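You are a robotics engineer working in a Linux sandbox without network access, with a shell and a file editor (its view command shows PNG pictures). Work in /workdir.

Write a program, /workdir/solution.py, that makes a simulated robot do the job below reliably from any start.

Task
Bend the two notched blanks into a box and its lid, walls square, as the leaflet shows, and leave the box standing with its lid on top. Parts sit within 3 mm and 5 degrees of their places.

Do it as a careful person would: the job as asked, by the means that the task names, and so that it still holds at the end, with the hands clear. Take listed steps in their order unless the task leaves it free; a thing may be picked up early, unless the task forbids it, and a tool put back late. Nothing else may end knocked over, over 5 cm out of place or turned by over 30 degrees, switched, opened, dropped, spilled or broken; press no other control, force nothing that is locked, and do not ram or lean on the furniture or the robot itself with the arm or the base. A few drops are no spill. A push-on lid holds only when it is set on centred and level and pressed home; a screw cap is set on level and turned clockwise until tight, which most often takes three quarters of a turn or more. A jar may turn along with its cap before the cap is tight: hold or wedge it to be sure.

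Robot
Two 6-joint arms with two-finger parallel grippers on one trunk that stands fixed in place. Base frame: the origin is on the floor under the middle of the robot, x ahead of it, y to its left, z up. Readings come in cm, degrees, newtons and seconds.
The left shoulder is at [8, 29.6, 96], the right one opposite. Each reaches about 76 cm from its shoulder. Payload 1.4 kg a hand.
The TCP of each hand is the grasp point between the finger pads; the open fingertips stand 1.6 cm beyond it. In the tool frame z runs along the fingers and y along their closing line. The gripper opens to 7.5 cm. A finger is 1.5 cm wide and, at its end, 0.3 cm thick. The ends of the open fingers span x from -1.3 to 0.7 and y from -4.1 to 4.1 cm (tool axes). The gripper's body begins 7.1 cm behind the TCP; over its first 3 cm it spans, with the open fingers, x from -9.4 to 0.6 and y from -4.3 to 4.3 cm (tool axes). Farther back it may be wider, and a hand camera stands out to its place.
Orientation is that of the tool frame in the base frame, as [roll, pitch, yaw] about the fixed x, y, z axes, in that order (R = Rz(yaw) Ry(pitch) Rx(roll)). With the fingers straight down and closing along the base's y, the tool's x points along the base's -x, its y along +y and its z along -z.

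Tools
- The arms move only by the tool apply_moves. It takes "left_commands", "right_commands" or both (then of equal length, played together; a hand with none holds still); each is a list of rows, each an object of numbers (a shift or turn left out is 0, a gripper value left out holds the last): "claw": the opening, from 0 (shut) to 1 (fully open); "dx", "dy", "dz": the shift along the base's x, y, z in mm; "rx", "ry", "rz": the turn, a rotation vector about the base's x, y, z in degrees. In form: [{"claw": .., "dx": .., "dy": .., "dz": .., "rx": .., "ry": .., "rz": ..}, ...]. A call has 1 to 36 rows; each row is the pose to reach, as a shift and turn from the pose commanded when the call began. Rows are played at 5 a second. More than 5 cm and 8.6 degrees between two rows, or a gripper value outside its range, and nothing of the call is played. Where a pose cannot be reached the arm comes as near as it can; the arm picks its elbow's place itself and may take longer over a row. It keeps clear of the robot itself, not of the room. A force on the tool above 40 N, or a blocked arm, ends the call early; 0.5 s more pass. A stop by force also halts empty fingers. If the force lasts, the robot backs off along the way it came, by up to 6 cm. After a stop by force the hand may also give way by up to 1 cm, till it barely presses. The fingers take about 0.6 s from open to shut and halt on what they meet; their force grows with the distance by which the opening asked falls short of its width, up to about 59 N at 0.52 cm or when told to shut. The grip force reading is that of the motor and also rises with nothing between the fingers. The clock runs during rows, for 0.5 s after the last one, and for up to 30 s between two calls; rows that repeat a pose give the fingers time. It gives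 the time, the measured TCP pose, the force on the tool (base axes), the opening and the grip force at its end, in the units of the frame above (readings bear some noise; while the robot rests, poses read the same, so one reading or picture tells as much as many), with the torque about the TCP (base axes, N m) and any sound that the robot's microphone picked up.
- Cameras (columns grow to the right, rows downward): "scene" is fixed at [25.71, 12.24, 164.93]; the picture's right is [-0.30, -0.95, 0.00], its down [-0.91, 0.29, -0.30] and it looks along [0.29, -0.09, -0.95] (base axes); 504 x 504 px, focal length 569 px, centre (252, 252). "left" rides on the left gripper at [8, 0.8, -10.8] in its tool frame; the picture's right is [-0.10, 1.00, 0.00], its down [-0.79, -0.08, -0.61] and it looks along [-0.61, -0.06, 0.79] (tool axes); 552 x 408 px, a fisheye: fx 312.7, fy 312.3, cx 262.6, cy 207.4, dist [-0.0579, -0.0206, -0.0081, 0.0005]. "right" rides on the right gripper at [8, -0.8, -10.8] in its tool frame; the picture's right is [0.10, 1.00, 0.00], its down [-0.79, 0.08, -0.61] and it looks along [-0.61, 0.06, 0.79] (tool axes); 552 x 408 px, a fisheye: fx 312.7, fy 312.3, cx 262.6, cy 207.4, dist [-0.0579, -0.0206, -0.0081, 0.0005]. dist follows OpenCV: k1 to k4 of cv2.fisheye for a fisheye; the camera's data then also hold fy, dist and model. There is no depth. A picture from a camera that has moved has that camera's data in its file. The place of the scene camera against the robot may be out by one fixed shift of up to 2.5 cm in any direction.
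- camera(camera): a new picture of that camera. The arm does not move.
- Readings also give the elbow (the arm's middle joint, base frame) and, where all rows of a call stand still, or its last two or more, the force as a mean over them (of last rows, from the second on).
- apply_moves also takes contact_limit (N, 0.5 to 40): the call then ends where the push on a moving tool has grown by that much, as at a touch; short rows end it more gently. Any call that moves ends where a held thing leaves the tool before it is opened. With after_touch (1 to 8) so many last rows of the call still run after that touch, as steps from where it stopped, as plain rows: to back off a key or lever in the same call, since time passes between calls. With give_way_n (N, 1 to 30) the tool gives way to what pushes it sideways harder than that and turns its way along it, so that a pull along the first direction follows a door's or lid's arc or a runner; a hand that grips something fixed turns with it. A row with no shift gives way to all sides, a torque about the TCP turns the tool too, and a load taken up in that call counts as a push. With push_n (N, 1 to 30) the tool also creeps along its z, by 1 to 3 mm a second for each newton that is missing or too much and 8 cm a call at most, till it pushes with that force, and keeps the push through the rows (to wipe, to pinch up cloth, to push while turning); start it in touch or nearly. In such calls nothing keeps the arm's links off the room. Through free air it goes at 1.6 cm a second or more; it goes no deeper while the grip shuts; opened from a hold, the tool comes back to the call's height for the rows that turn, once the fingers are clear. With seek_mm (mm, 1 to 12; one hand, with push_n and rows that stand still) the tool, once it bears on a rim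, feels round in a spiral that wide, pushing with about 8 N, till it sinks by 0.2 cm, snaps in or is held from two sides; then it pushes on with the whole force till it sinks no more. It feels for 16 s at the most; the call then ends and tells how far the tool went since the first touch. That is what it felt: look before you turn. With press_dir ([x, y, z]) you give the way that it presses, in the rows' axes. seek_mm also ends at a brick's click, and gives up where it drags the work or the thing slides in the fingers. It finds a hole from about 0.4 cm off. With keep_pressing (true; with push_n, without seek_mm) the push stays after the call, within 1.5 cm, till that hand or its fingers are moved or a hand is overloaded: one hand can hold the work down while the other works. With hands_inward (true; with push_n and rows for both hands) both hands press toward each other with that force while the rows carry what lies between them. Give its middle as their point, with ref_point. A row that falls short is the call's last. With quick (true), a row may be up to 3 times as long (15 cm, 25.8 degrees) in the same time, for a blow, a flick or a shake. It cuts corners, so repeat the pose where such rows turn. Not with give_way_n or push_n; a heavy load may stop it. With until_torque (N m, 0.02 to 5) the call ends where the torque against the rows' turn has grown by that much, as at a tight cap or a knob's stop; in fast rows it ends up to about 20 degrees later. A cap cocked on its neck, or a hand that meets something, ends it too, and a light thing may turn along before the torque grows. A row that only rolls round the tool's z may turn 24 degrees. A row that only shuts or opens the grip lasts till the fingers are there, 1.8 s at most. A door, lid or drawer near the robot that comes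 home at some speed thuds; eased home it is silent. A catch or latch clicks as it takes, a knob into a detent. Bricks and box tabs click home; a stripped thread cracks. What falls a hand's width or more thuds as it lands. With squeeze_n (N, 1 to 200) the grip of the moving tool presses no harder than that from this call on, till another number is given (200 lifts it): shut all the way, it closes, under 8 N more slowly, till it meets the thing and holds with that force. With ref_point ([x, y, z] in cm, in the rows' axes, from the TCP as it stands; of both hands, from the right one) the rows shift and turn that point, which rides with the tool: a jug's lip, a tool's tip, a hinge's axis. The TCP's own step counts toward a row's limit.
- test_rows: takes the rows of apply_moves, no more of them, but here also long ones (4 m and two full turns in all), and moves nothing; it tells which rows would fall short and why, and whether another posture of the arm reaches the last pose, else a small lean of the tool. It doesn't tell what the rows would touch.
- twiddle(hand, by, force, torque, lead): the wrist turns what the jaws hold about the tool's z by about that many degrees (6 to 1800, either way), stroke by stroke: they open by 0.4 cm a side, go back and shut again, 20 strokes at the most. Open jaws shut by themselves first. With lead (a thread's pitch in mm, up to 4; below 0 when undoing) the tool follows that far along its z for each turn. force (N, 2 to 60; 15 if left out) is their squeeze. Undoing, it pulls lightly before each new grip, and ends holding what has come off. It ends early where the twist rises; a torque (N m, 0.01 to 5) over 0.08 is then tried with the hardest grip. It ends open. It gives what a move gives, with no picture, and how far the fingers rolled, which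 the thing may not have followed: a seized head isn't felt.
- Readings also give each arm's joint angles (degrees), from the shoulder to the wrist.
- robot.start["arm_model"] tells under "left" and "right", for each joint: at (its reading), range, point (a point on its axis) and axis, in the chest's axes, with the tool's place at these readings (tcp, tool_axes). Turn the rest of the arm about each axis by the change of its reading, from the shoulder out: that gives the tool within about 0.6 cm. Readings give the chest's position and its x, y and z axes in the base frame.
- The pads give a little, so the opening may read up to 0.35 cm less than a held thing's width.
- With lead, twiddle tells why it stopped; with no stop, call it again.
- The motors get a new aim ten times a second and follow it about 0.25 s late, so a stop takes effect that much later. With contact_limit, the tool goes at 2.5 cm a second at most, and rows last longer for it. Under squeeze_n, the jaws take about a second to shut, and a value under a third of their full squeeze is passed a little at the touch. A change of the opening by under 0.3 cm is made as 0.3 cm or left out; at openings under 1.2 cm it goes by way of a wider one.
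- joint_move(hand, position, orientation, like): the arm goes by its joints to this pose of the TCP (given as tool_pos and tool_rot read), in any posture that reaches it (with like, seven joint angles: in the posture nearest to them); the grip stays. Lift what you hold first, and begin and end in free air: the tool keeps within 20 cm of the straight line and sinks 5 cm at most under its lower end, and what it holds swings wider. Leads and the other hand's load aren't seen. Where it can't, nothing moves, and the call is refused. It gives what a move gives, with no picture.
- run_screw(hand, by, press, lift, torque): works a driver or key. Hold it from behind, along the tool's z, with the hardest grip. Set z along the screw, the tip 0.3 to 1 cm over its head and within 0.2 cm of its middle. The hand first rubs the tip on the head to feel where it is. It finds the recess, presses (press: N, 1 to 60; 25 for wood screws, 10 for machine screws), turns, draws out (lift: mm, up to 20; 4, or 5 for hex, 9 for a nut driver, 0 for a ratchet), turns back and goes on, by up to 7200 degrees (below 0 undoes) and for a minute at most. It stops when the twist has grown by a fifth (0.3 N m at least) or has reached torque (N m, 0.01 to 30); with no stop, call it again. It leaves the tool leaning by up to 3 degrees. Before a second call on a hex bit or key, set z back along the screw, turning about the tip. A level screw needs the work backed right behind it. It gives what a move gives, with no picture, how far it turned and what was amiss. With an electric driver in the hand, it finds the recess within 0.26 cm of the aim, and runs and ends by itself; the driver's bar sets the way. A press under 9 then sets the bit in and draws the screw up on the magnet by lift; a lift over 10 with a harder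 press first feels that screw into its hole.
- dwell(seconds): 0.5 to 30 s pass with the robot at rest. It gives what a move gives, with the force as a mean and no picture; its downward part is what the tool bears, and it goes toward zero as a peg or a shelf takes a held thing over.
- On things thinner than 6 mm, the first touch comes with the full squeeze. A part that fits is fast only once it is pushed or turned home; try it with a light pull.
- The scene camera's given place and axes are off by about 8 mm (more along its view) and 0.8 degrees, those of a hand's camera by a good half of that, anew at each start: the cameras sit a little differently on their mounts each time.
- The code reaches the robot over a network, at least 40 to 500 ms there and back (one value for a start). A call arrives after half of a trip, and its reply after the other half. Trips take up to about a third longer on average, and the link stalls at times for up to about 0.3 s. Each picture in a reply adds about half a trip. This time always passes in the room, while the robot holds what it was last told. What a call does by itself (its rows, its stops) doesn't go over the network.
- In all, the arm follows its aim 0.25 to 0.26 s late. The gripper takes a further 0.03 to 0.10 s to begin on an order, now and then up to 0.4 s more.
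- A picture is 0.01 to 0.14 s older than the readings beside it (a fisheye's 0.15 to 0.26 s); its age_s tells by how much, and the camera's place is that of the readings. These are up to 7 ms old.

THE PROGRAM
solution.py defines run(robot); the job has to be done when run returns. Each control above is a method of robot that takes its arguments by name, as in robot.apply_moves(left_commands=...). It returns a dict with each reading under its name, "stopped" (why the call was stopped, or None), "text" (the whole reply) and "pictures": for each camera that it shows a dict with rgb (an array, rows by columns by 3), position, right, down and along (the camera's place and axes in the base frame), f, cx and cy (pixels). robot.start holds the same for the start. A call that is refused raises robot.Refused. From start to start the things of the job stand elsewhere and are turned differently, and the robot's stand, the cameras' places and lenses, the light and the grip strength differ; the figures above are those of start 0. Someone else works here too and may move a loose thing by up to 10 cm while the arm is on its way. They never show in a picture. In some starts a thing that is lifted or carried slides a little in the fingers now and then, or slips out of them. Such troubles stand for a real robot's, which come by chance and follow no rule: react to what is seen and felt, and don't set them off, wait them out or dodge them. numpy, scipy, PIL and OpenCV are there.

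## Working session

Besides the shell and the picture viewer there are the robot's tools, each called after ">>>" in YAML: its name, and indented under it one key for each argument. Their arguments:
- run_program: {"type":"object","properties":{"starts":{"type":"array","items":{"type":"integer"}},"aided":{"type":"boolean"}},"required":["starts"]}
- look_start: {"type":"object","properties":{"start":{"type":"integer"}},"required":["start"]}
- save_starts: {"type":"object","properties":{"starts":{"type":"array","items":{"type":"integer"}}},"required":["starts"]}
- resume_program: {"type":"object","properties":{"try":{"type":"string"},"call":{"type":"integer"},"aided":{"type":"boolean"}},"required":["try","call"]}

Start 0 reads:
time_s: 0.0
left_tool_pos: [31.57, 23.68, 101.47]
left_tool_rot: [-179.6, 0.1, 179.8]
left_force: [-0.3, 0.0, 0.3]
left_moment: [0.02, -0.03, 0.0]
left_finger_gap: 7.49
left_finger_force: 0.0
left_joint angles: [11.8, 7.7, 0.0, 88.4, 83.7, 89.7, 11.5]
left_elbow: [11.4, 28.9, 122.18]
right_tool_pos: [25.93, -8.46, 101.48]
right_tool_rot: [179.6, 0.0, -179.7]
right_force: [-0.2, -0.1, -0.8]
right_moment: [-0.04, 0.0, 0.01]
right_finger_gap: 7.49
right_finger_force: 0.0
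right_joint angles: [41.4, 11.9, 0.0, 83.4, 84.4, 89.7, 41.1]
right_elbow: [11.59, -25.1, 121.8]
chest position: [0.01, 0.0, 96.02]
chest axes: [[1.0, 0.0004, 0.0], [-0.0004, 1.0, 0.0], [0.0, 0.0, 1.0]]
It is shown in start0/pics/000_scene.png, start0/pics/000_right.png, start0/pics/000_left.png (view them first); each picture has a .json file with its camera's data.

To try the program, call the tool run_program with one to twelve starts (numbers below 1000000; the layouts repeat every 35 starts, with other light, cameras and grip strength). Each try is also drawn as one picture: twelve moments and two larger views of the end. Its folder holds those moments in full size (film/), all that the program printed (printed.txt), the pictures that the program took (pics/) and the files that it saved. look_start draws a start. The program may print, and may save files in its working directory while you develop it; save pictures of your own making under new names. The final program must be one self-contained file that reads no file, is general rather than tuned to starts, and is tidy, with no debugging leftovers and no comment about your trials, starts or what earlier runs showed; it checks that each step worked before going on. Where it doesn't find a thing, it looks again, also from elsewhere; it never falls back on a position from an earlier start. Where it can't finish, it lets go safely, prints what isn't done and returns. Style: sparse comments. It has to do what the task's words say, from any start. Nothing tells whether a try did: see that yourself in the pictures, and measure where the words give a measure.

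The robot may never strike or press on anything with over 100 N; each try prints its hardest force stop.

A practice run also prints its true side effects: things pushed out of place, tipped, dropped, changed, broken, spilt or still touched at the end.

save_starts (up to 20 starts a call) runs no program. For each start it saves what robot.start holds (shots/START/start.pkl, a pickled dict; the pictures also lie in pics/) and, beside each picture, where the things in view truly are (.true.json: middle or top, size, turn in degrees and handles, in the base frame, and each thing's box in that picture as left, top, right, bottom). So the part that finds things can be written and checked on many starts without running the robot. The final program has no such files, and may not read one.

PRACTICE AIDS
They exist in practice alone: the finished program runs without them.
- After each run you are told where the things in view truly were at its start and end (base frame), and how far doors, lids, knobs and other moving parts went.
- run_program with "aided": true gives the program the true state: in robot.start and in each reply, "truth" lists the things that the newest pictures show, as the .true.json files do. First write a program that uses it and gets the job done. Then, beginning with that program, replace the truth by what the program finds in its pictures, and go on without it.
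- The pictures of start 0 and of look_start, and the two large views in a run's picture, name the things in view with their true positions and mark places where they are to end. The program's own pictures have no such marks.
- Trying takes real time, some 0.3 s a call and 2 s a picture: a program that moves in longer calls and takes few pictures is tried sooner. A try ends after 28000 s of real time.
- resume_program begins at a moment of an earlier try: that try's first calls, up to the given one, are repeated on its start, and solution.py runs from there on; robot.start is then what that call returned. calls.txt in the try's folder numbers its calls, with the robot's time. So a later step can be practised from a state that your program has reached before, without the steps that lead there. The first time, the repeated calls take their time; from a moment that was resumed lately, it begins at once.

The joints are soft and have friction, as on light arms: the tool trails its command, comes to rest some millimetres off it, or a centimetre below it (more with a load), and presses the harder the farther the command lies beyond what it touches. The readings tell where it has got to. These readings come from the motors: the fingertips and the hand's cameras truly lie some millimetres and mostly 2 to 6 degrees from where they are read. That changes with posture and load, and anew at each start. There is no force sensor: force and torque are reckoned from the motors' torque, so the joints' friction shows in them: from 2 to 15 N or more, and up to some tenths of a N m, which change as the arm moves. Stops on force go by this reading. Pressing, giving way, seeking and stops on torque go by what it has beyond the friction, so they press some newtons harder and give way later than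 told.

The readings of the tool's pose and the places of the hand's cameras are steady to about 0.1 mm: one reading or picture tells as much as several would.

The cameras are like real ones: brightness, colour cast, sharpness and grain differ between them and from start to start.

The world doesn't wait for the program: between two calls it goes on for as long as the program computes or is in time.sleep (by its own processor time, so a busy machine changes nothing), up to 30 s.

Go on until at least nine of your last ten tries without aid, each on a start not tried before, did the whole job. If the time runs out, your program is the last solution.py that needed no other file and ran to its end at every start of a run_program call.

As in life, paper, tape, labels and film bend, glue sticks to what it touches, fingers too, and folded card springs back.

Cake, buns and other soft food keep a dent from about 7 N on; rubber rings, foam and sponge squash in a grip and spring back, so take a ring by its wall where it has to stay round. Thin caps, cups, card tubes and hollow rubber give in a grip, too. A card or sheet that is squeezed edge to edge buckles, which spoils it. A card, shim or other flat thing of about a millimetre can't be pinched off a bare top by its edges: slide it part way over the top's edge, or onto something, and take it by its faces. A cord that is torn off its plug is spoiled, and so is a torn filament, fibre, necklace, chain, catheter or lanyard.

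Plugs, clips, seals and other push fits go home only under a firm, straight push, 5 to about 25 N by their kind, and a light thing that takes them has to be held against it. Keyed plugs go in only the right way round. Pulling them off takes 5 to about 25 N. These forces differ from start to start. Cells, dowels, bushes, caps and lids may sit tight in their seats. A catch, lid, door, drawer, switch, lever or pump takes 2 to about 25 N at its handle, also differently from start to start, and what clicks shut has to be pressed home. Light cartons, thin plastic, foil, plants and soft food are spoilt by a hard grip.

```bash
cd /workdir; ls -laR . | head -50; cat start0/pics/*.json; nproc; free -g; python3 -c "import cv2, scipy, numpy; print(cv2.__version__, scipy.__version__, numpy.__version__)"; pip list 2>/dev/null
```

```text
.:
total 16
drwxr-xr-x  4 agent agent 4096 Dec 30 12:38 .
drwxr-xr-x 22 root  root  4096 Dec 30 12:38 ..
drwxr-xr-x  2 agent agent 4096 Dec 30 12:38 pics
drwxr-xr-x  3 agent agent 4096 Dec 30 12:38 start0

./pics:
total 8
drwxr-xr-x 2 agent agent 4096 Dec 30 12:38 .
drwxr-xr-x 4 agent agent 4096 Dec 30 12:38 ..

./start0:
total 12
drwxr-xr-x 3 agent agent 4096 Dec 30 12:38 .
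drwxr-xr-x 4 agent agent 4096 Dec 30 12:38 ..
drwxr-xr-x 2 agent agent 4096 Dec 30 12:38 pics

./start0/pics:
total 924
drwxr-xr-x 2 agent agent   4096 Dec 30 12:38 .
drwxr-xr-x 3 agent agent   4096 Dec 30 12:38 ..
-rw-r--r-- 1 agent agent    273 Jan  1  1970 000_left.json
-rw-r--r-- 1 agent agent 268506 Jan  1  1970 000_left.png
-rw-r--r-- 1 agent agent    271 Jan  1  1970 000_right.json
-rw-r--r-- 1 agent agent 251865 Jan  1  1970 000_right.png
-rw-r--r-- 1 agent agent    197 Jan  1  1970 000_scene.json
-rw-r--r-- 1 agent agent 398451 Jan  1  1970 000_scene.png
{"position": [23.68, 24.6, 112.21], "right": [0.1017, 0.9948, -0.0069], "down": [0.7851, -0.076, 0.6148], "along": [0.611, -0.0679, -0.7887], "f": 312.7, "cx": 262.6, "cy": 207.4, "fy": 312.3, "dist": [-0.0579, -0.0206, -0.0081, 0.0005], "model": "fisheye", "age_s": 0.186}{"position": [18.04, -9.4, 112.22], "right": [-0.1027, 0.9947, 0.0057], "down": [0.7865, 0.0777, 0.6127], "along": [0.609, 0.0675, -0.7903], "f": 312.7, "cx": 262.6, "cy": 207.4, "fy": 312.3, "dist": [-0.0579, -0.0206, -0.0081, 0.0005], "model": "fisheye", "age_s": 0.18}{"position": [25.71, 12.24, 164.93], "right": [-0.3016, -0.9534, 0.0], "down": [-0.9084, 0.2874, -0.3036], "along": [0.2895, -0.0916, -0.9528], "f": 569.0, "cx": 252.0, "cy": 252.0, "age_s": 0.103}2
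               total        used        free      shared  buff/cache   available
Mem:               3           0           3           0           0           3
Swap:              0           0           0
4.12.0 1.16.1 2.3.5
```

View /workdir/start0/pics/000_scene.png

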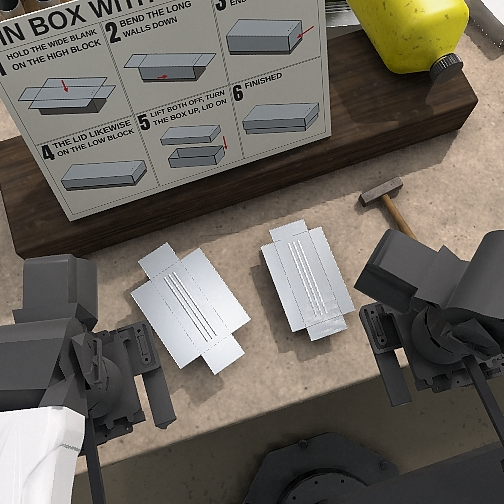

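View /workdir/start0/pics/000_right.png

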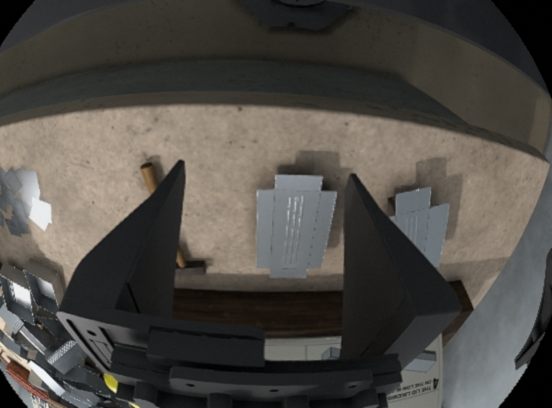

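View /workdir/start0/pics/000_left.png

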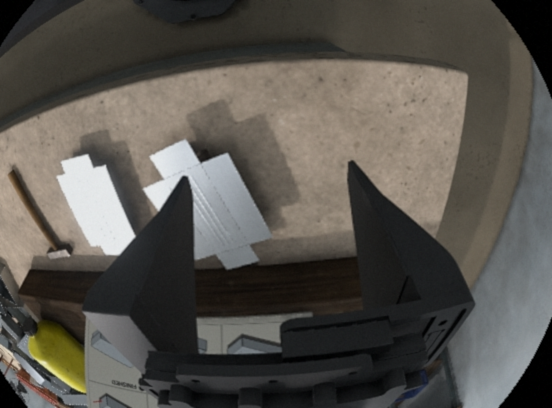

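>>> save_starts:
  starts: [0,1,2,3,4,5,6,7,8,9,10,11,12,13,14,15,16,17,18,19]

```text
shots/0: start.pkl, 
shots/1: start.pkl, 
shots/2: start.pkl, 
shots/3: start.pkl, 
shots/4: start.pkl, 
shots/5: start.pkl, 
shots/6: start.pkl, 
shots/7: start.pkl, 
shots/8: start.pkl, 
shots/9: start.pkl, 
shots/10: start.pkl, 
shots/11: start.pkl, 
shots/12: start.pkl, 
shots/13: start.pkl, 
shots/14: start.pkl, pics/000_scene.true.json, pics/000_right.true.json, pics/000_left.true.json
shots/15: start.pkl, 
shots/16: start.pkl, 
shots/17: start.pkl, 
shots/18: start.pkl, pics/000_scene.true.json, pics/000_right.true.json, pics/000_left.true.json
shots/19: start.pkl, 
```

>>> look_start:
  start: 1

```text
time_s: 0.0
left_tool_pos: [25.04, 46.85, 101.22]
left_tool_rot: [179.6, 0.0, -179.8]
left_force: [0.6, 0.2, 0.2]
left_moment: [0.04, 0.01, 0.01]
left_finger_gap: 7.49
left_finger_force: 0.1
left_joint angles: [-35.5, 3.8, 0.0, 93.4, 82.6, 90.3, -35.4]
left_elbow: [9.0, 32.18, 122.31]
right_tool_pos: [26.8, -45.05, 101.34]
right_tool_rot: [-179.4, 0.0, 179.7]
right_force: [0.4, -0.2, 0.0]
right_moment: [0.01, -0.01, 0.0]
right_finger_gap: 7.49
right_finger_force: 0.0
right_joint angles: [-30.6, 4.8, 0.0, 92.1, 82.9, 90.5, -30.3]
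right_elbow: [9.61, -32.11, 122.29]
chest position: [0.0, 0.01, 96.0]
chest axes: [[1.0, 0.0, 0.0], [0.0, 1.0, 0.0], [0.0, 0.0, 1.0]]
pictures: runs/002_start1/pics/000_scene.png, runs/002_start1/pics/000_right.png, runs/002_start1/pics/000_left.png
```

```bash
cd /workdir; find shots -type f | head -40; cat shots/14/pics/000_scene.true.json; echo; cat shots/18/pics/000_scene.true.json; echo; ls -R runs | head -30
```

```text
shots/3/start.pkl
shots/3/pics/000_scene.png
shots/3/pics/000_left.json
shots/3/pics/000_left.png
shots/3/pics/000_scene.json
shots/3/pics/000_right.png
shots/3/pics/000_right.json
shots/8/start.pkl
shots/8/pics/000_scene.png
shots/8/pics/000_left.json
shots/8/pics/000_left.png
shots/8/pics/000_scene.json
shots/8/pics/000_right.png
shots/8/pics/000_right.json
shots/5/start.pkl
shots/5/pics/000_scene.png
shots/5/pics/000_left.json
shots/5/pics/000_left.png
shots/5/pics/000_scene.json
shots/5/pics/000_right.png
shots/5/pics/000_right.json
shots/17/start.pkl
shots/17/pics/000_scene.png
shots/17/pics/000_left.json
shots/17/pics/000_left.png
shots/17/pics/000_scene.json
shots/17/pics/000_right.png
shots/17/pics/000_right.json
shots/9/start.pkl
shots/9/pics/000_scene.png
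shots/9/pics/000_left.json
shots/9/pics/000_left.png
shots/9/pics/000_scene.json
shots/9/pics/000_right.png
shots/9/pics/000_right.json
shots/2/start.pkl
shots/2/pics/000_scene.png
shots/2/pics/000_left.json
shots/2/pics/000_left.png
shots/2/pics/000_scene.json
{"time_s": 0.0, "things": [{"name": "wide box blank", "centre": [47.8, 14.6, 80.4], "size": [14.0, 5.4, 0.1], "yaw": -32.0, "tilt": 180, "foot_top_z": [80.4, 80.5], "box": [196, 229, 283, 265]}, {"name": "narrow lid blank", "centre": [45.9, -8.8, 79.0], "size": [14.4, 5.8, 0.1], "yaw": 33.0, "tilt": 180, "foot_top_z": [79.0, 79.1], "box": [255, 331, 334, 429]}, {"name": "second end box flap", "centre": [40.4, 19.3, 80.4], "handles": [[39.6, 19.8, 80.4]], "moves": "turns", "axis": [-0.53, -0.85, 0.0], "pivot": [41.9, 18.3, 80.4], "now": 0.0, "shut_open": [0.0, 90.0], "box": [174, 227, 200, 258]}, {"name": "first long box flap", "centre": [45.5, 10.8, 80.4], "handles": [[44.9, 9.9, 80.4]], "moves": "turns", "axis": [0.85, -0.53, 0.0], "pivot": [46.4, 12.3, 80.4], "now": 0.0, "shut_open": [0.0, 90.0], "box": [192, 257, 280, 285]}, {"name": "square steel offcut", "centre": [41.6, -49.7, 76.2], "size": [4.7, 4.7, 0.1], "yaw": 174.0, "tilt": 3, "foot_top_z": [76.0, 76.5]}, {"name": "square steel offcut", "centre": [41.3, -52.2, 76.1], "size": [4.7, 4.7, 0.1], "yaw": 104.0, "tilt": 1, "foot_top_z": [76.0, 76.2]}, {"name": "box forming block", "centre": [47.8, 14.6, 78.2], "size": [13.8, 5.2, 4.4], "yaw": -32.0, "tilt": 0, "foot_top_z": [76.0, 80.4]}, {"name": "second long box flap", "centre": [50.2, 18.4, 80.4], "handles": [[50.8, 19.3, 80.4]], "moves": "turns", "axis": [-0.85, 0.53, 0.0], "pivot": [49.3, 16.9, 80.4], "now": 0.0, "shut_open": [0.0, 90.0], "box": [200, 211, 284, 237]}, {"name": "square steel offcut", "centre":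 [41.5, -55.4, 76.3], "size": [4.7, 4.7, 0.1], "yaw": 118.0, "tilt": 1, "foot_top_z": [76.1, 76.4]}, {"name": "square steel offcut", "centre": [44.7, -51.1, 76.2], "size": [4.7, 4.7, 0.1], "yaw": 148.0, "tilt": 1, "foot_top_z": [76.1, 76.4]}, {"name": "square steel offcut", "centre": [47.9, -49.0, 76.3], "size": [4.7, 4.7, 0.1], "yaw": 160.0, "tilt": 4, "foot_top_z": [76.1, 76.5]}, {"name": "square steel offcut", "centre": [40.5, -59.7, 76.1], "size": [4.7, 4.7, 0.1], "yaw": 143.0, "tilt": 1, "foot_top_z": [76.0, 76.2]}, {"name": "square steel offcut", "centre": [46.5, -53.5, 76.0], "size": [4.7, 4.7, 0.1], "yaw": 111.0, "tilt": 0, "foot_top_z": [76.0, 76.1]}, {"name": "square steel offcut", "centre": [44.8, -59.1, 76.3], "size": [4.7, 4.7, 0.1], "yaw": 154.0, "tilt": 4, "foot_top_z": [76.0, 76.6]}, {"name": "square steel offcut", "centre": [49.7, -50.8, 76.2], "size": [4.7, 4.7, 0.1], "yaw": 137.0, "tilt": 2, "foot_top_z": [76.0, 76.3]}, {"name": "first end box flap", "centre": [55.3, 9.9, 80.4], "handles": [[56.1, 9.4, 80.4]], "moves": "turns", "axis": [0.53, 0.85, 0.0], "pivot": [53.8, 10.9, 80.4], "now": 0.0, "shut_open": [0.0, 90.0], "box": [280, 237, 304, 267]}]}
{"time_s": 0.0, "things": [{"name": "wide box blank", "centre": [41.4, 14.6, 80.4], "size": [14.0, 5.4, 0.1], "yaw": -21.0, "tilt": 180, "foot_top_z": [80.4, 80.5], "box": [146, 233, 205, 323]}, {"name": "narrow lid blank", "centre": [47.5, -0.8, 79.0], "size": [14.4, 5.8, 0.1], "yaw": -19.0, "tilt": 180, "foot_top_z": [79.0, 79.1], "box": [240, 191, 294, 280]}, {"name": "small tapping hammer", "centre": [43.6, -27.7, 76.9], "size": [21.0, 7.5, 1.9], "yaw": -170.0, "tilt": 0, "foot_top_z": [75.9, 77.9], "box": [386, 184, 457, 308]}, {"name": "second end box flap", "centre": [33.2, 17.8, 80.4], "handles": [[32.3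, 18.2, 80.4]], "moves": "turns", "axis": [-0.37, -0.93, 0.0], "pivot": [34.9, 17.1, 80.4], "now": 0.0, "shut_open": [0.0, 90.0], "box": [138, 314, 178, 346]}, {"name": "lid", "centre": [61.7, -40.7, 91.2], "size": [4.7, 4.7, 1.6], "yaw": 92.0, "tilt": 89, "foot_top_z": [88.6, 93.8]}, {"name": "second long box flap", "centre": [43.0, 18.8, 80.4], "handles": [[43.4, 19.7, 80.4]], "moves": "turns", "axis": [-0.93, 0.37, 0.0], "pivot": [42.4, 17.1, 80.4], "now": 0.0, "shut_open": [0.0, 90.0], "box": [124, 227, 173, 314]}, {"name": "square steel offcut", "centre": [42.9, -54.0, 76.3], "size": [4.7, 4.7, 0.1], "yaw": 160.0, "tilt": 4, "foot_top_z": [76.1, 76.5]}, {"name": "first long box flap", "centre": [39.7, 10.4, 80.4], "handles": [[39.4, 9.5, 80.4]], "moves": "turns", "axis": [0.93, -0.37, 0.0], "pivot": [40.4, 12.1, 80.4], "now": 0.0, "shut_open": [0.0, 90.0], "box": [178, 241, 226, 330]}, {"name": "first long lid flap", "centre": [46.2, -4.6, 79.0], "handles": [[46.1, -4.9, 79.0]], "moves": "turns", "axis": [0.95, -0.32, 0.0], "pivot": [46.6, -3.5, 79.0], "now": 0.0, "shut_open": [0.0, 90.0], "box": [275, 199, 307, 283]}, {"name": "square steel offcut", "centre": [36.6, -54.7, 76.2], "size": [4.7, 4.7, 0.1], "yaw": 174.0, "tilt": 3, "foot_top_z": [76.0, 76.5]}, {"name": "box forming block", "centre": [41.4, 14.6, 78.2], "size": [13.8, 5.2, 4.4], "yaw": -21.0, "tilt": 0, "foot_top_z": [76.0, 80.4]}, {"name": "square steel offcut", "centre": [39.7, -56.1, 76.2], "size": [4.7, 4.7, 0.1], "yaw": 148.0, "tilt": 1, "foot_top_z": [76.1, 76.4]}, {"name": "square steel offcut", "centre": [44.7, -55.8, 76.2], "size": [4.7, 4.7, 0.1], "yaw": 137.0, "tilt": 2, "foot_top_z": [76.0, 76.3]}, {"name": "square steel offcut", "centre": [36.3, -57.2, 76.1], "size": [4.7, 4.7, 0.1], "yaw":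 104.0, "tilt": 1, "foot_top_z": [76.0, 76.2]}, {"name": "square steel offcut", "centre": [41.5, -58.5, 76.0], "size": [4.7, 4.7, 0.1], "yaw": 111.0, "tilt": 0, "foot_top_z": [76.0, 76.1]}, {"name": "first end box flap", "centre": [49.6, 11.4, 80.4], "handles": [[50.5, 11.0, 80.4]], "moves": "turns", "axis": [0.37, 0.93, 0.0], "pivot": [47.9, 12.0, 80.4], "now": 0.0, "shut_open": [0.0, 90.0], "box": [174, 213, 212, 241]}]}
runs:
002_start1

runs/002_start1:
pics

runs/002_start1/pics:
000_left.json
000_left.png
000_right.json
000_right.png
000_scene.json
000_scene.png
```

View /workdir/runs/002_start1/pics/000_scene.png

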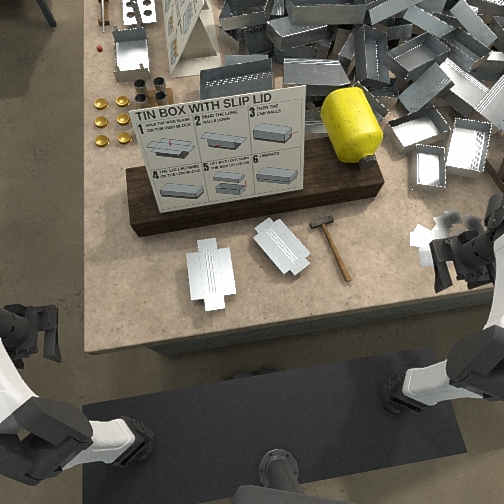

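```bash
cd /workdir; mkdir -p tmp; cat > tmp/mont.py <<'E'
import sys, cv2, numpy as np
def mont(files, cols, out, scale=1.0, labels=None):
    ims=[cv2.imread(f) if isinstance(f,str) else f for f in files]
    h=max(i.shape[0] for i in ims); w=max(i.shape[1] for i in ims)
    rows=(len(ims)+cols-1)//cols
    M=np.zeros((rows*h,cols*w,3),np.uint8)
    for k,i in enumerate(ims):
        i=i.copy()
        if labels: cv2.putText(i,str(labels[k]),(5,20),0,0.7,(0,0,255),2)
        M[k//cols*h:k//cols*h+i.shape[0],k%cols*w:k%cols*w+i.shape[1]]=i
    if scale!=1: M=cv2.resize(M,None,fx=scale,fy=scale,interpolation=cv2.INTER_AREA if scale<1 else cv2.INTER_CUBIC)
    cv2.imwrite(out,M)
if __name__=='__main__':
    mont(sys.argv[4:],int(sys.argv[2]),sys.argv[1],float(sys.argv[3]),[f.split('/')[-1][:-4] for f in sys.argv[4:]])
E
python3 - <<'E'
import sys; sys.path.insert(0,'tmp')
from mont import *
mont([f'shots/{i}/pics/000_scene.png' for i in range(20)],5,'tmp/m.png',0.8,list(range(20)))
im=cv2.imread('shots/0/pics/000_scene.png')[0:230,0:350]
cv2.imwrite('tmp/leaf.png',cv2.resize(im,None,fx=4,fy=4,interpolation=cv2.INTER_CUBIC))
import pickle
d=pickle.load(open('shots/0/start.pkl','rb'))
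for k,v in d.items():
    if k=='pictures':
        for c in v: print(c,{a:(b if a!='rgb' else b.shape) for a,b in v[c].items()})
    else: print(k,repr(v))
E
```

```text
stopped None
text 'time_s: 0.0\nleft_tool_pos: [31.57, 23.68, 101.47]\nleft_tool_rot: [-179.6, 0.1, 179.8]\nleft_force: [-0.3, 0.0, 0.3]\nleft_moment: [0.02, -0.03, 0.0]\nleft_finger_gap: 7.49\nleft_finger_force: 0.0\nleft_joint angles: [11.8, 7.7, 0.0, 88.4, 83.7, 89.7, 11.5]\nleft_elbow: [11.4, 28.9, 122.18]\nright_tool_pos: [25.93, -8.46, 101.48]\nright_tool_rot: [179.6, 0.0, -179.7]\nright_force: [-0.2, -0.1, -0.8]\nright_moment: [-0.04, 0.0, 0.01]\nright_finger_gap: 7.49\nright_finger_force: 0.0\nright_joint angles: [41.4, 11.9, 0.0, 83.4, 84.4, 89.7, 41.1]\nright_elbow: [11.59, -25.1, 121.8]\nchest position: [0.01, 0.0, 96.02]\nchest axes: [[1.0, 0.0004, 0.0], [-0.0004, 1.0, 0.0], [0.0, 0.0, 1.0]]'
time_s 0.0
left_tool_pos [31.57, 23.68, 101.47]
left_tool_rot [-179.6, 0.1, 179.8]
left_force [-0.3, 0.0, 0.3]
left_moment [0.02, -0.03, 0.0]
left_finger_gap 7.49
left_finger_force 0.0
left_joint angles [11.8, 7.7, 0.0, 88.4, 83.7, 89.7, 11.5]
left_elbow [11.4, 28.9, 122.18]
right_tool_pos [25.93, -8.46, 101.48]
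right_tool_rot [179.6, 0.0, -179.7]
right_force [-0.2, -0.1, -0.8]
right_moment [-0.04, 0.0, 0.01]
right_finger_gap 7.49
right_finger_force 0.0
right_joint angles [41.4, 11.9, 0.0, 83.4, 84.4, 89.7, 41.1]
right_elbow [11.59, -25.1, 121.8]
chest position [0.01, 0.0, 96.02]
chest axes [[1.0, 0.0004, 0.0], [-0.0004, 1.0, 0.0], [0.0, 0.0, 1.0]]
scene {'position': array([ 25.71,  12.24, 164.93]), 'right': array([-0.3016, -0.9534,  0.    ]), 'down': array([-0.9084,  0.2874, -0.3036]), 'along': array([ 0.2895, -0.0916, -0.9528]), 'f': 569.0, 'cx': 252.0, 'cy': 252.0, 'age_s': 0.103, 'rgb': (504, 504, 3)}
right {'position': array([ 18.04,  -9.4 , 112.22]), 'right': array([-0.1027,  0.9947,  0.0057]), 'down': array([0.7865, 0.0777, 0.6127]), 'along': array([ 0.609 ,  0.0675, -0.7903]), 'f': 312.7, 'cx': 262.6, 'cy': 207.4, 'fy': 312.3, 'dist': array([-0.0579, -0.0206, -0.0081,  0.0005]), 'model': 'fisheye', 'age_s': 0.18, 'rgb': (408, 552, 3)}
left {'position': array([ 23.68,  24.6 , 112.21]), 'right': array([ 0.1017,  0.9948, -0.0069]), 'down': array([ 0.7851, -0.076 ,  0.6148]), 'along': array([ 0.611 , -0.0679, -0.7887]), 'f': 312.7, 'cx': 262.6, 'cy': 207.4, 'fy': 312.3, 'dist': array([-0.0579, -0.0206, -0.0081,  0.0005]), 'model': 'fisheye', 'age_s': 0.186, 'rgb': (408, 552, 3)}
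arm_model {'left': {'at': [11.76, 7.7, 0.0, 88.45, 83.65, 89.66, 11.52], 'range': [[-148.0, 173.0], [-88.0, 118.0], [0.0, 0.0], [2.0, 175.0], [-88.0, 88.0], [2.0, 178.0], [-118.0, 118.0]], 'point': [[6.0, 30.0, -4.09], [7.96, 29.59, 0.0], [7.96, 29.59, 0.0], [11.42, 28.87, 26.16], [35.9, 23.77, 29.5], [39.79, 22.96, 22.12], [35.93, 23.75, 18.57]], 'axis': [[0.0, 0.0, -1.0], [0.2039, 0.979, 0.0], [0.0, 0.0, 0.0], [0.2039, 0.979, 0.0], [0.2039, 0.979, 0.0], [0.979, -0.2039, 0.0035], [-0.0022, 0.0064, 1.0]], 'slides': [False, False, False, False, False, False, False], 'tcp': [31.56, 23.68, 5.46], 'tool_axes': [[-1.0, 0.0042, -0.0022], [0.0042, 1.0, -0.0064], [0.0022, -0.0064, -1.0]]}, 'right': {'at': [41.39, 11.93, 0.0, 83.42, 84.41, 89.72, 41.1], 'range': [[-148.0, 173.0], [-88.0, 118.0], [0.0, 0.0], [2.0, 175.0], [-88.0, 88.0], [2.0, 178.0], [-118.0, 118.0]], 'point': [[6.0, -30.0, -4.09], [7.5, -28.68, 0.0], [7.5, -28.68, 0.0], [11.59, -25.07, 25.83], [30.31, -8.57, 29.52], [33.3, -5.94, 22.14], [30.34, -8.53, 18.59]], 'axis': [[0.0, 0.0, 1.0], [-0.6611, 0.7503, 0.0], [0.0, 0.0, 0.0], [-0.6611, 0.7503, 0.0], [-0.6611, 0.7503, 0.0], [-0.7503, -0.6611, -0.0043], [-0.0001, 0.0065, -1.0]], 'slides': [False, False, False, False, False, False, False], 'tcp': [25.94, -8.47, 5.49], 'tool_axes': [[-1.0, -0.005, 0.0], [-0.005, 1.0, 0.0065], [-0.0001, 0.0065, -1.0]]}}
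```

View /workdir/tmp/m.png

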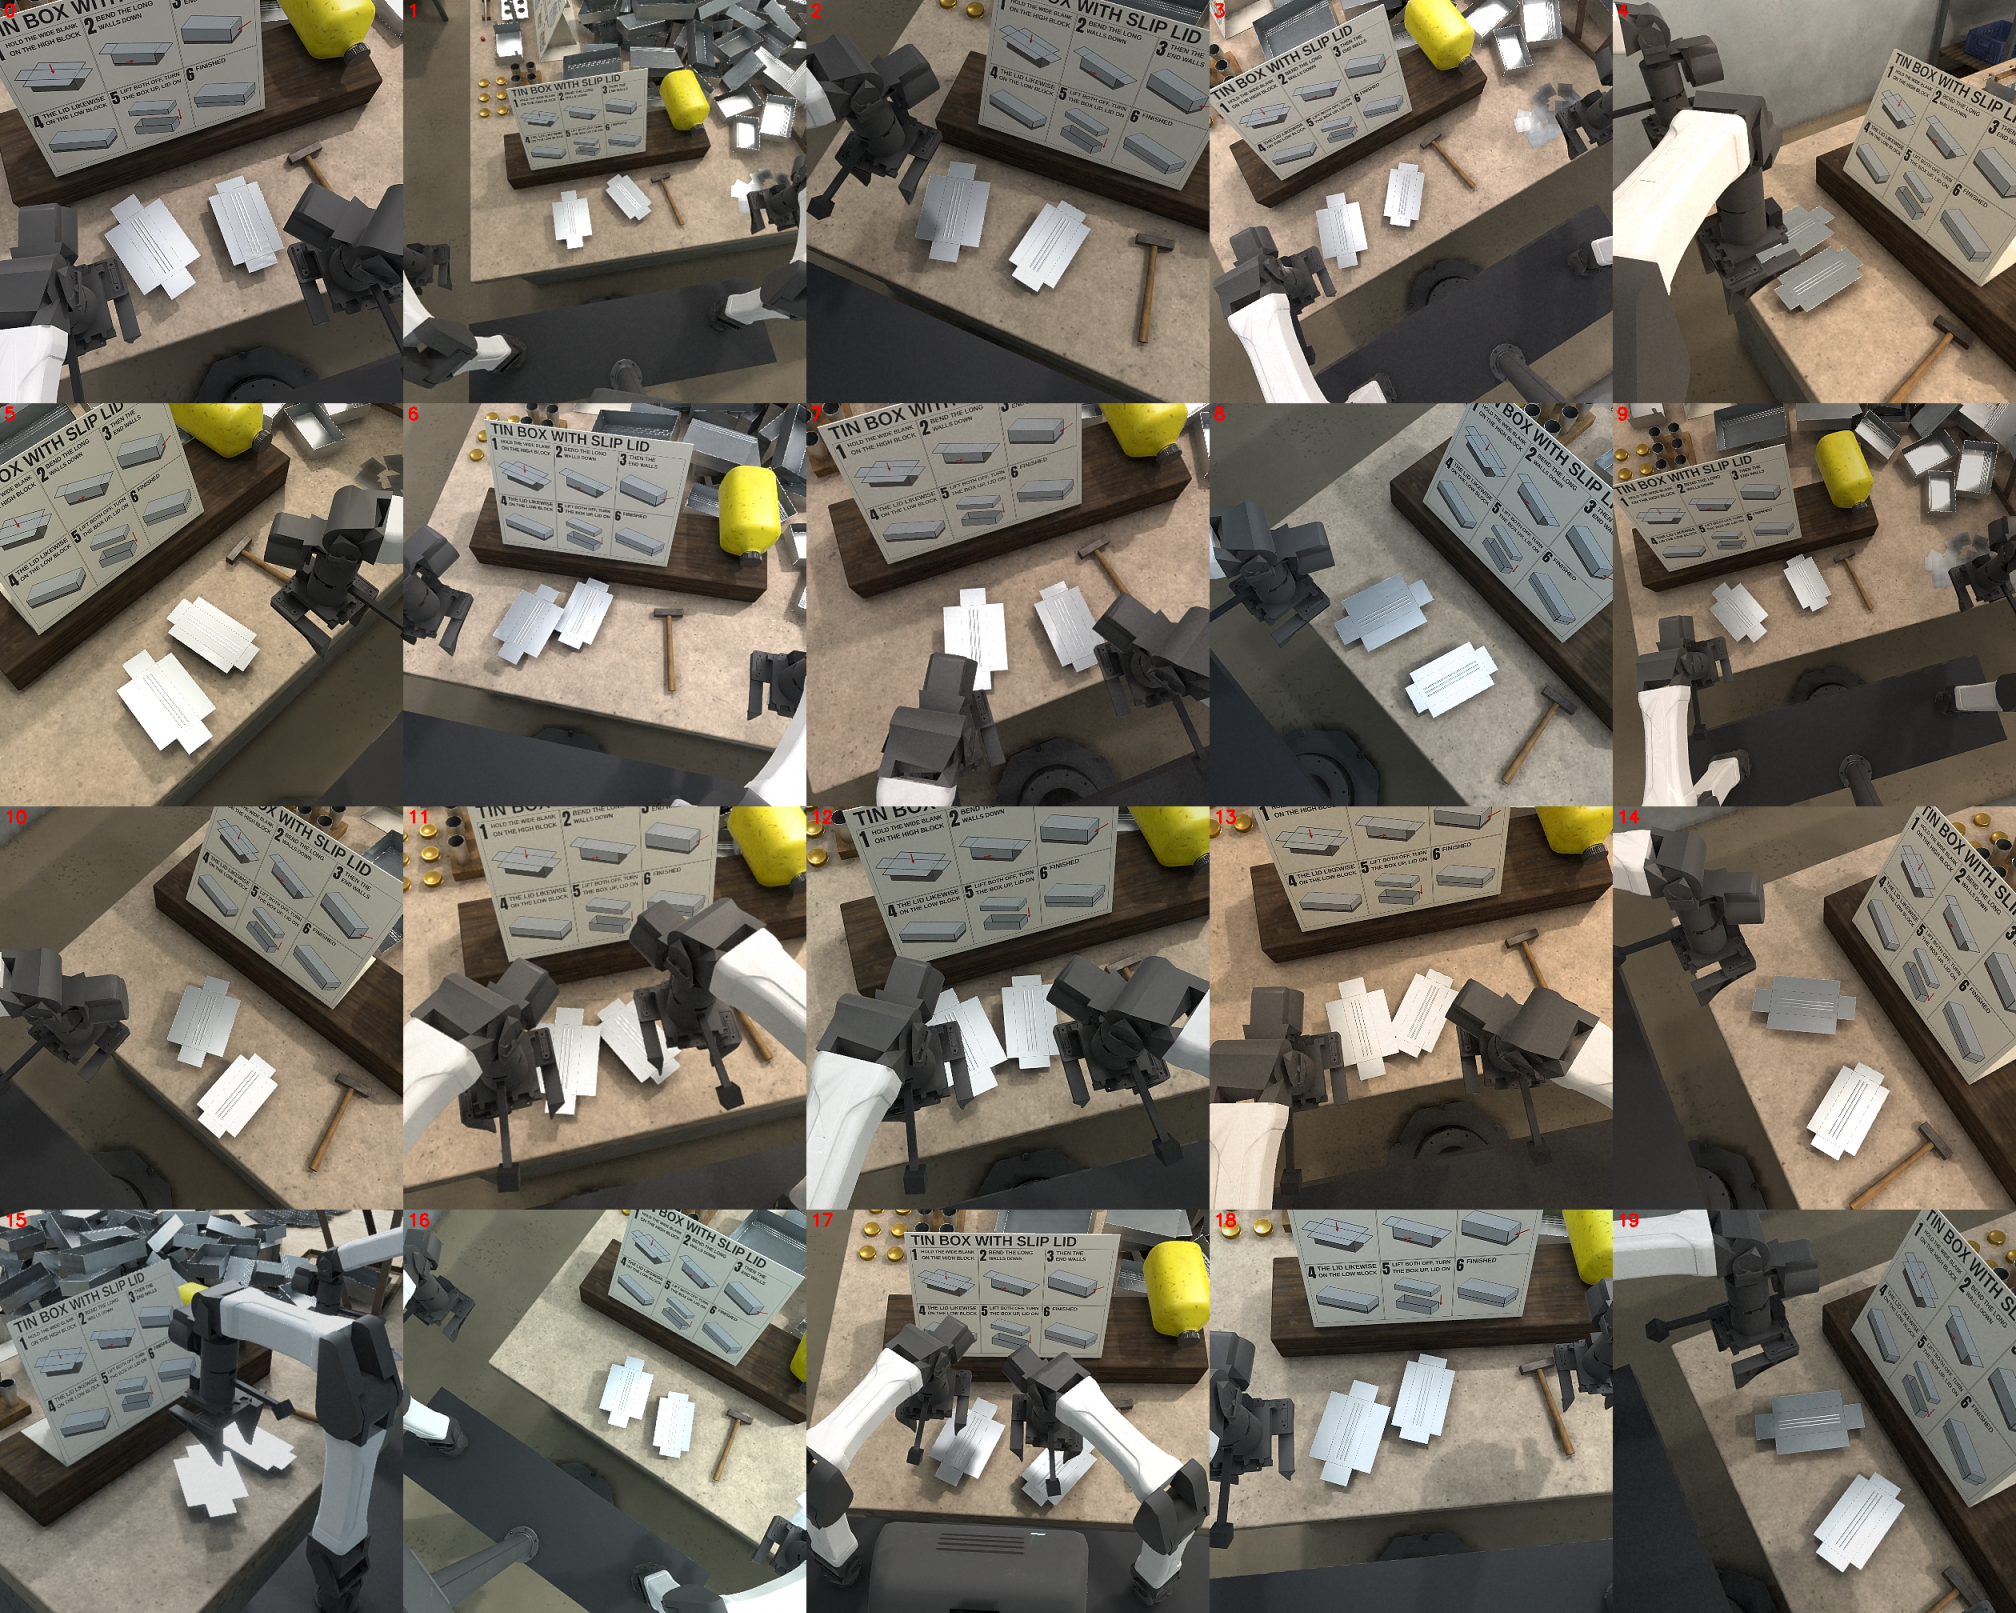

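View /workdir/tmp/leaf.png

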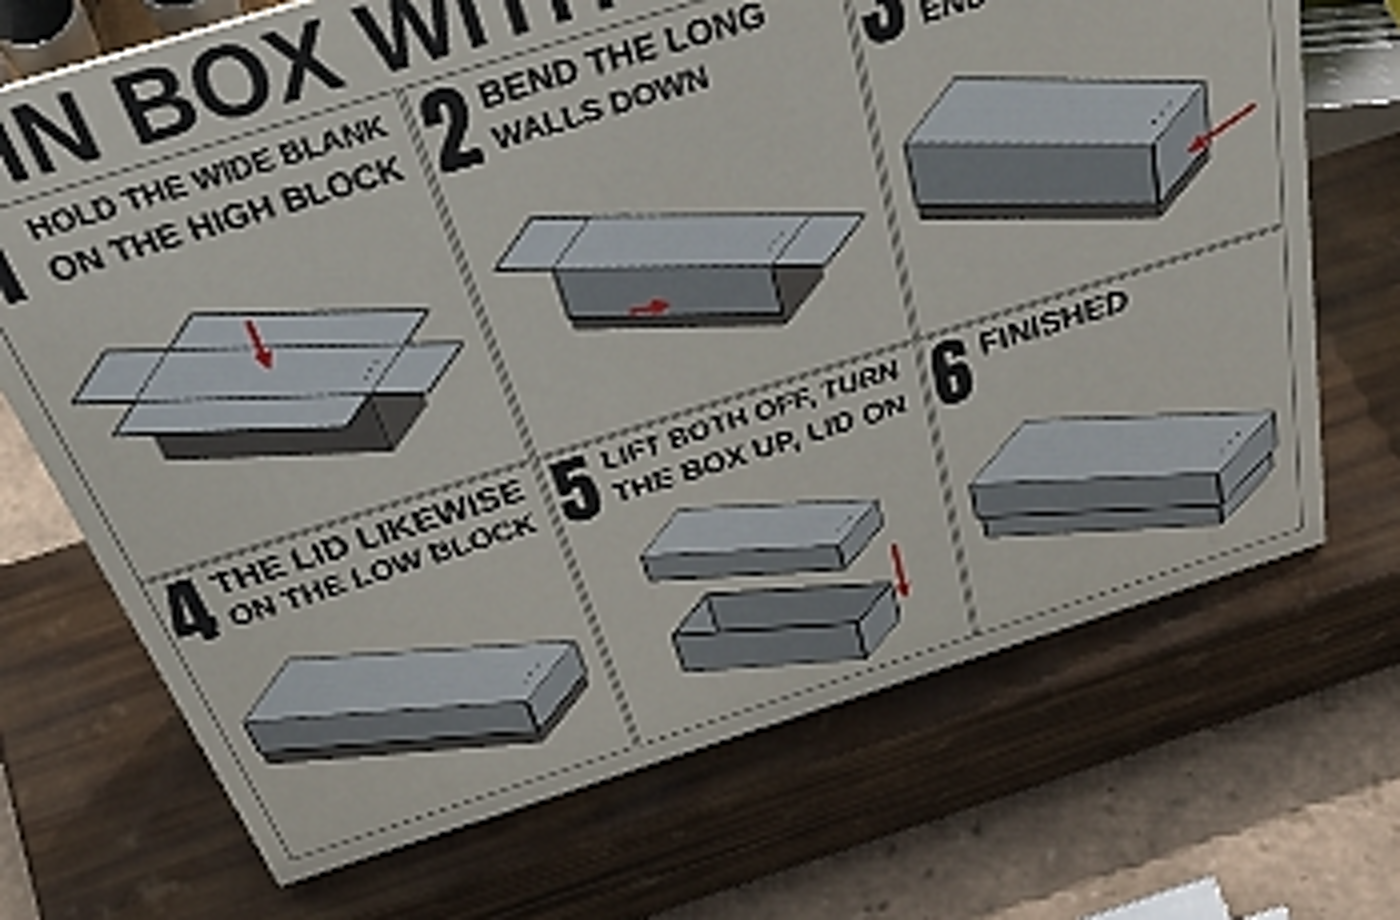

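```bash
cd /workdir; cat > solution.py <<'E'
import json, numpy as np
def run(robot):
    print([k for k in robot.start])
    print(dir(robot))
    t=robot.start.get('truth')
    print(type(t))
    print(json.dumps(t, default=str)[:6000])
    r=robot.camera(camera='scene')
    print(list(r), r['text'])
    r=robot.apply_moves(left_commands=[{'dz':10}])
    print(list(r), r['text'], list(r['pictures']))
    r=robot.dwell(seconds=0.5)
    print(list(r), r['text'], list(r['pictures']))
    r=robot.test_rows(left_commands=[{'dz':10,'dx':900}])
    print(r)
E
```

```text
(no output)
```

>>> run_program:
  starts: [0]
  aided: true

```text
start 0: the program ran to its end; ended at 3 s after 4 calls; force stops 0; side effects: none; picture: runs/003_start0/film.png
truly, at the start (base frame, cm): 
truly, at the end (base frame, cm): 
t_force', 'right_moment', 'right_finger_gap', 'right_finger_force', 'right_joint angles', 'right_elbow', "left joints allow a turn about the tool's z of", 'chest position', 'chest axes', 'truth', 'pictures'] time_s: 1.4
left_tool_pos: [31.46, 23.69, 102.43]
left_tool_rot: [-179.6, 0.2, 179.7]
left_force: [-1.8, 1.0, -1.4]
left_moment: [0.0, -0.03, 0.0]
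left_finger_gap: 7.49
left_finger_force: 0.0
left_joint angles: [11.8, 7.8, 0.0, 86.2, 85.8, 89.7, 11.5]
left_elbow: [11.4, 28.9, 122.18]
right_tool_pos: [25.92, -8.45, 101.49]
right_tool_rot: [179.6, 0.0, -179.7]
right_force: [-0.3, -0.4, 1.1]
right_moment: [0.0, 0.01, -0.02]
right_finger_gap: 7.49
right_finger_force: 0.0
right_joint angles: [41.4, 11.9, 0.0, 83.4, 84.4, 89.7, 41.1]
right_elbow: [11.59, -25.1, 121.8]
left joints allow a turn about the tool's z of: [140.0, -110.0]
chest position: [0.01, 0.0, 96.02]
chest axes: [[1.0, 0.0, 0.0], [0.0, 1.0, 0.0], [0.0, 0.0, 1.0]] []
['stopped', 'text', 'time_s', 'left_tool_pos', 'left_tool_rot', 'left_force', 'left_mean force', 'left_moment', 'left_finger_gap', 'left_finger_force', 'left_joint angles', 'left_elbow', 'right_tool_pos', 'right_tool_rot', 'right_force', 'right_mean force', 'right_moment', 'right_finger_gap', 'right_finger_force', 'right_joint angles', 'right_elbow', 'chest position', 'chest axes', 'truth', 'pictures'] time_s: 2.7
left_tool_pos: [31.47, 23.69, 102.43]
left_tool_rot: [-179.6, 0.2, 179.7]
left_force: [-0.5, 0.0, -1.6]
left_mean force: [-1.32, 0.3, -1.13]
left_moment: [0.03, 0.0, -0.01]
left_finger_gap: 7.49
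left_finger_force: 0.1
left_joint angles: [11.8, 7.8, 0.0, 86.1, 85.8, 89.7, 11.5]
left_elbow: [11.4, 28.9, 122.18]
right_tool_pos: [25.92, -8.45, 101.49]
right_tool_rot: [179.6, 0.0, -179.7]
right_force: [-0.5, -0.1, -1.0]
right_mean force: [-0.36, -0.42, -0.08]
right_moment: [0.0, 0.01, -0.01]
right_finger_gap: 7.49
right_finger_force: 0.1
right_joint angles: [41.4, 11.9, 0.0, 83.4, 84.4, 89.7, 41.1]
right_elbow: [11.59, -25.1, 121.8]
chest position: [0.01, 0.0, 96.02]
chest axes: [[1.0, 0.0, 0.0], [0.0, 1.0, 0.0], [0.0, 0.0, 1.0]] []
{'stopped': None, 'text': 'left hand would fall short: row 1 (row 1: joint 4 at its end (1 is at the shoulder); short by 86.2 cm and 0.0 degrees; no clear posture reaches the last pose from here)', 'left hand would fall short': 'row 1 (row 1: joint 4 at its end (1 is at the shoulder); short by 86.2 cm and 0.0 degrees; no clear posture reaches the last pose from here)', 'truth': [], 'pictures': {}}
```

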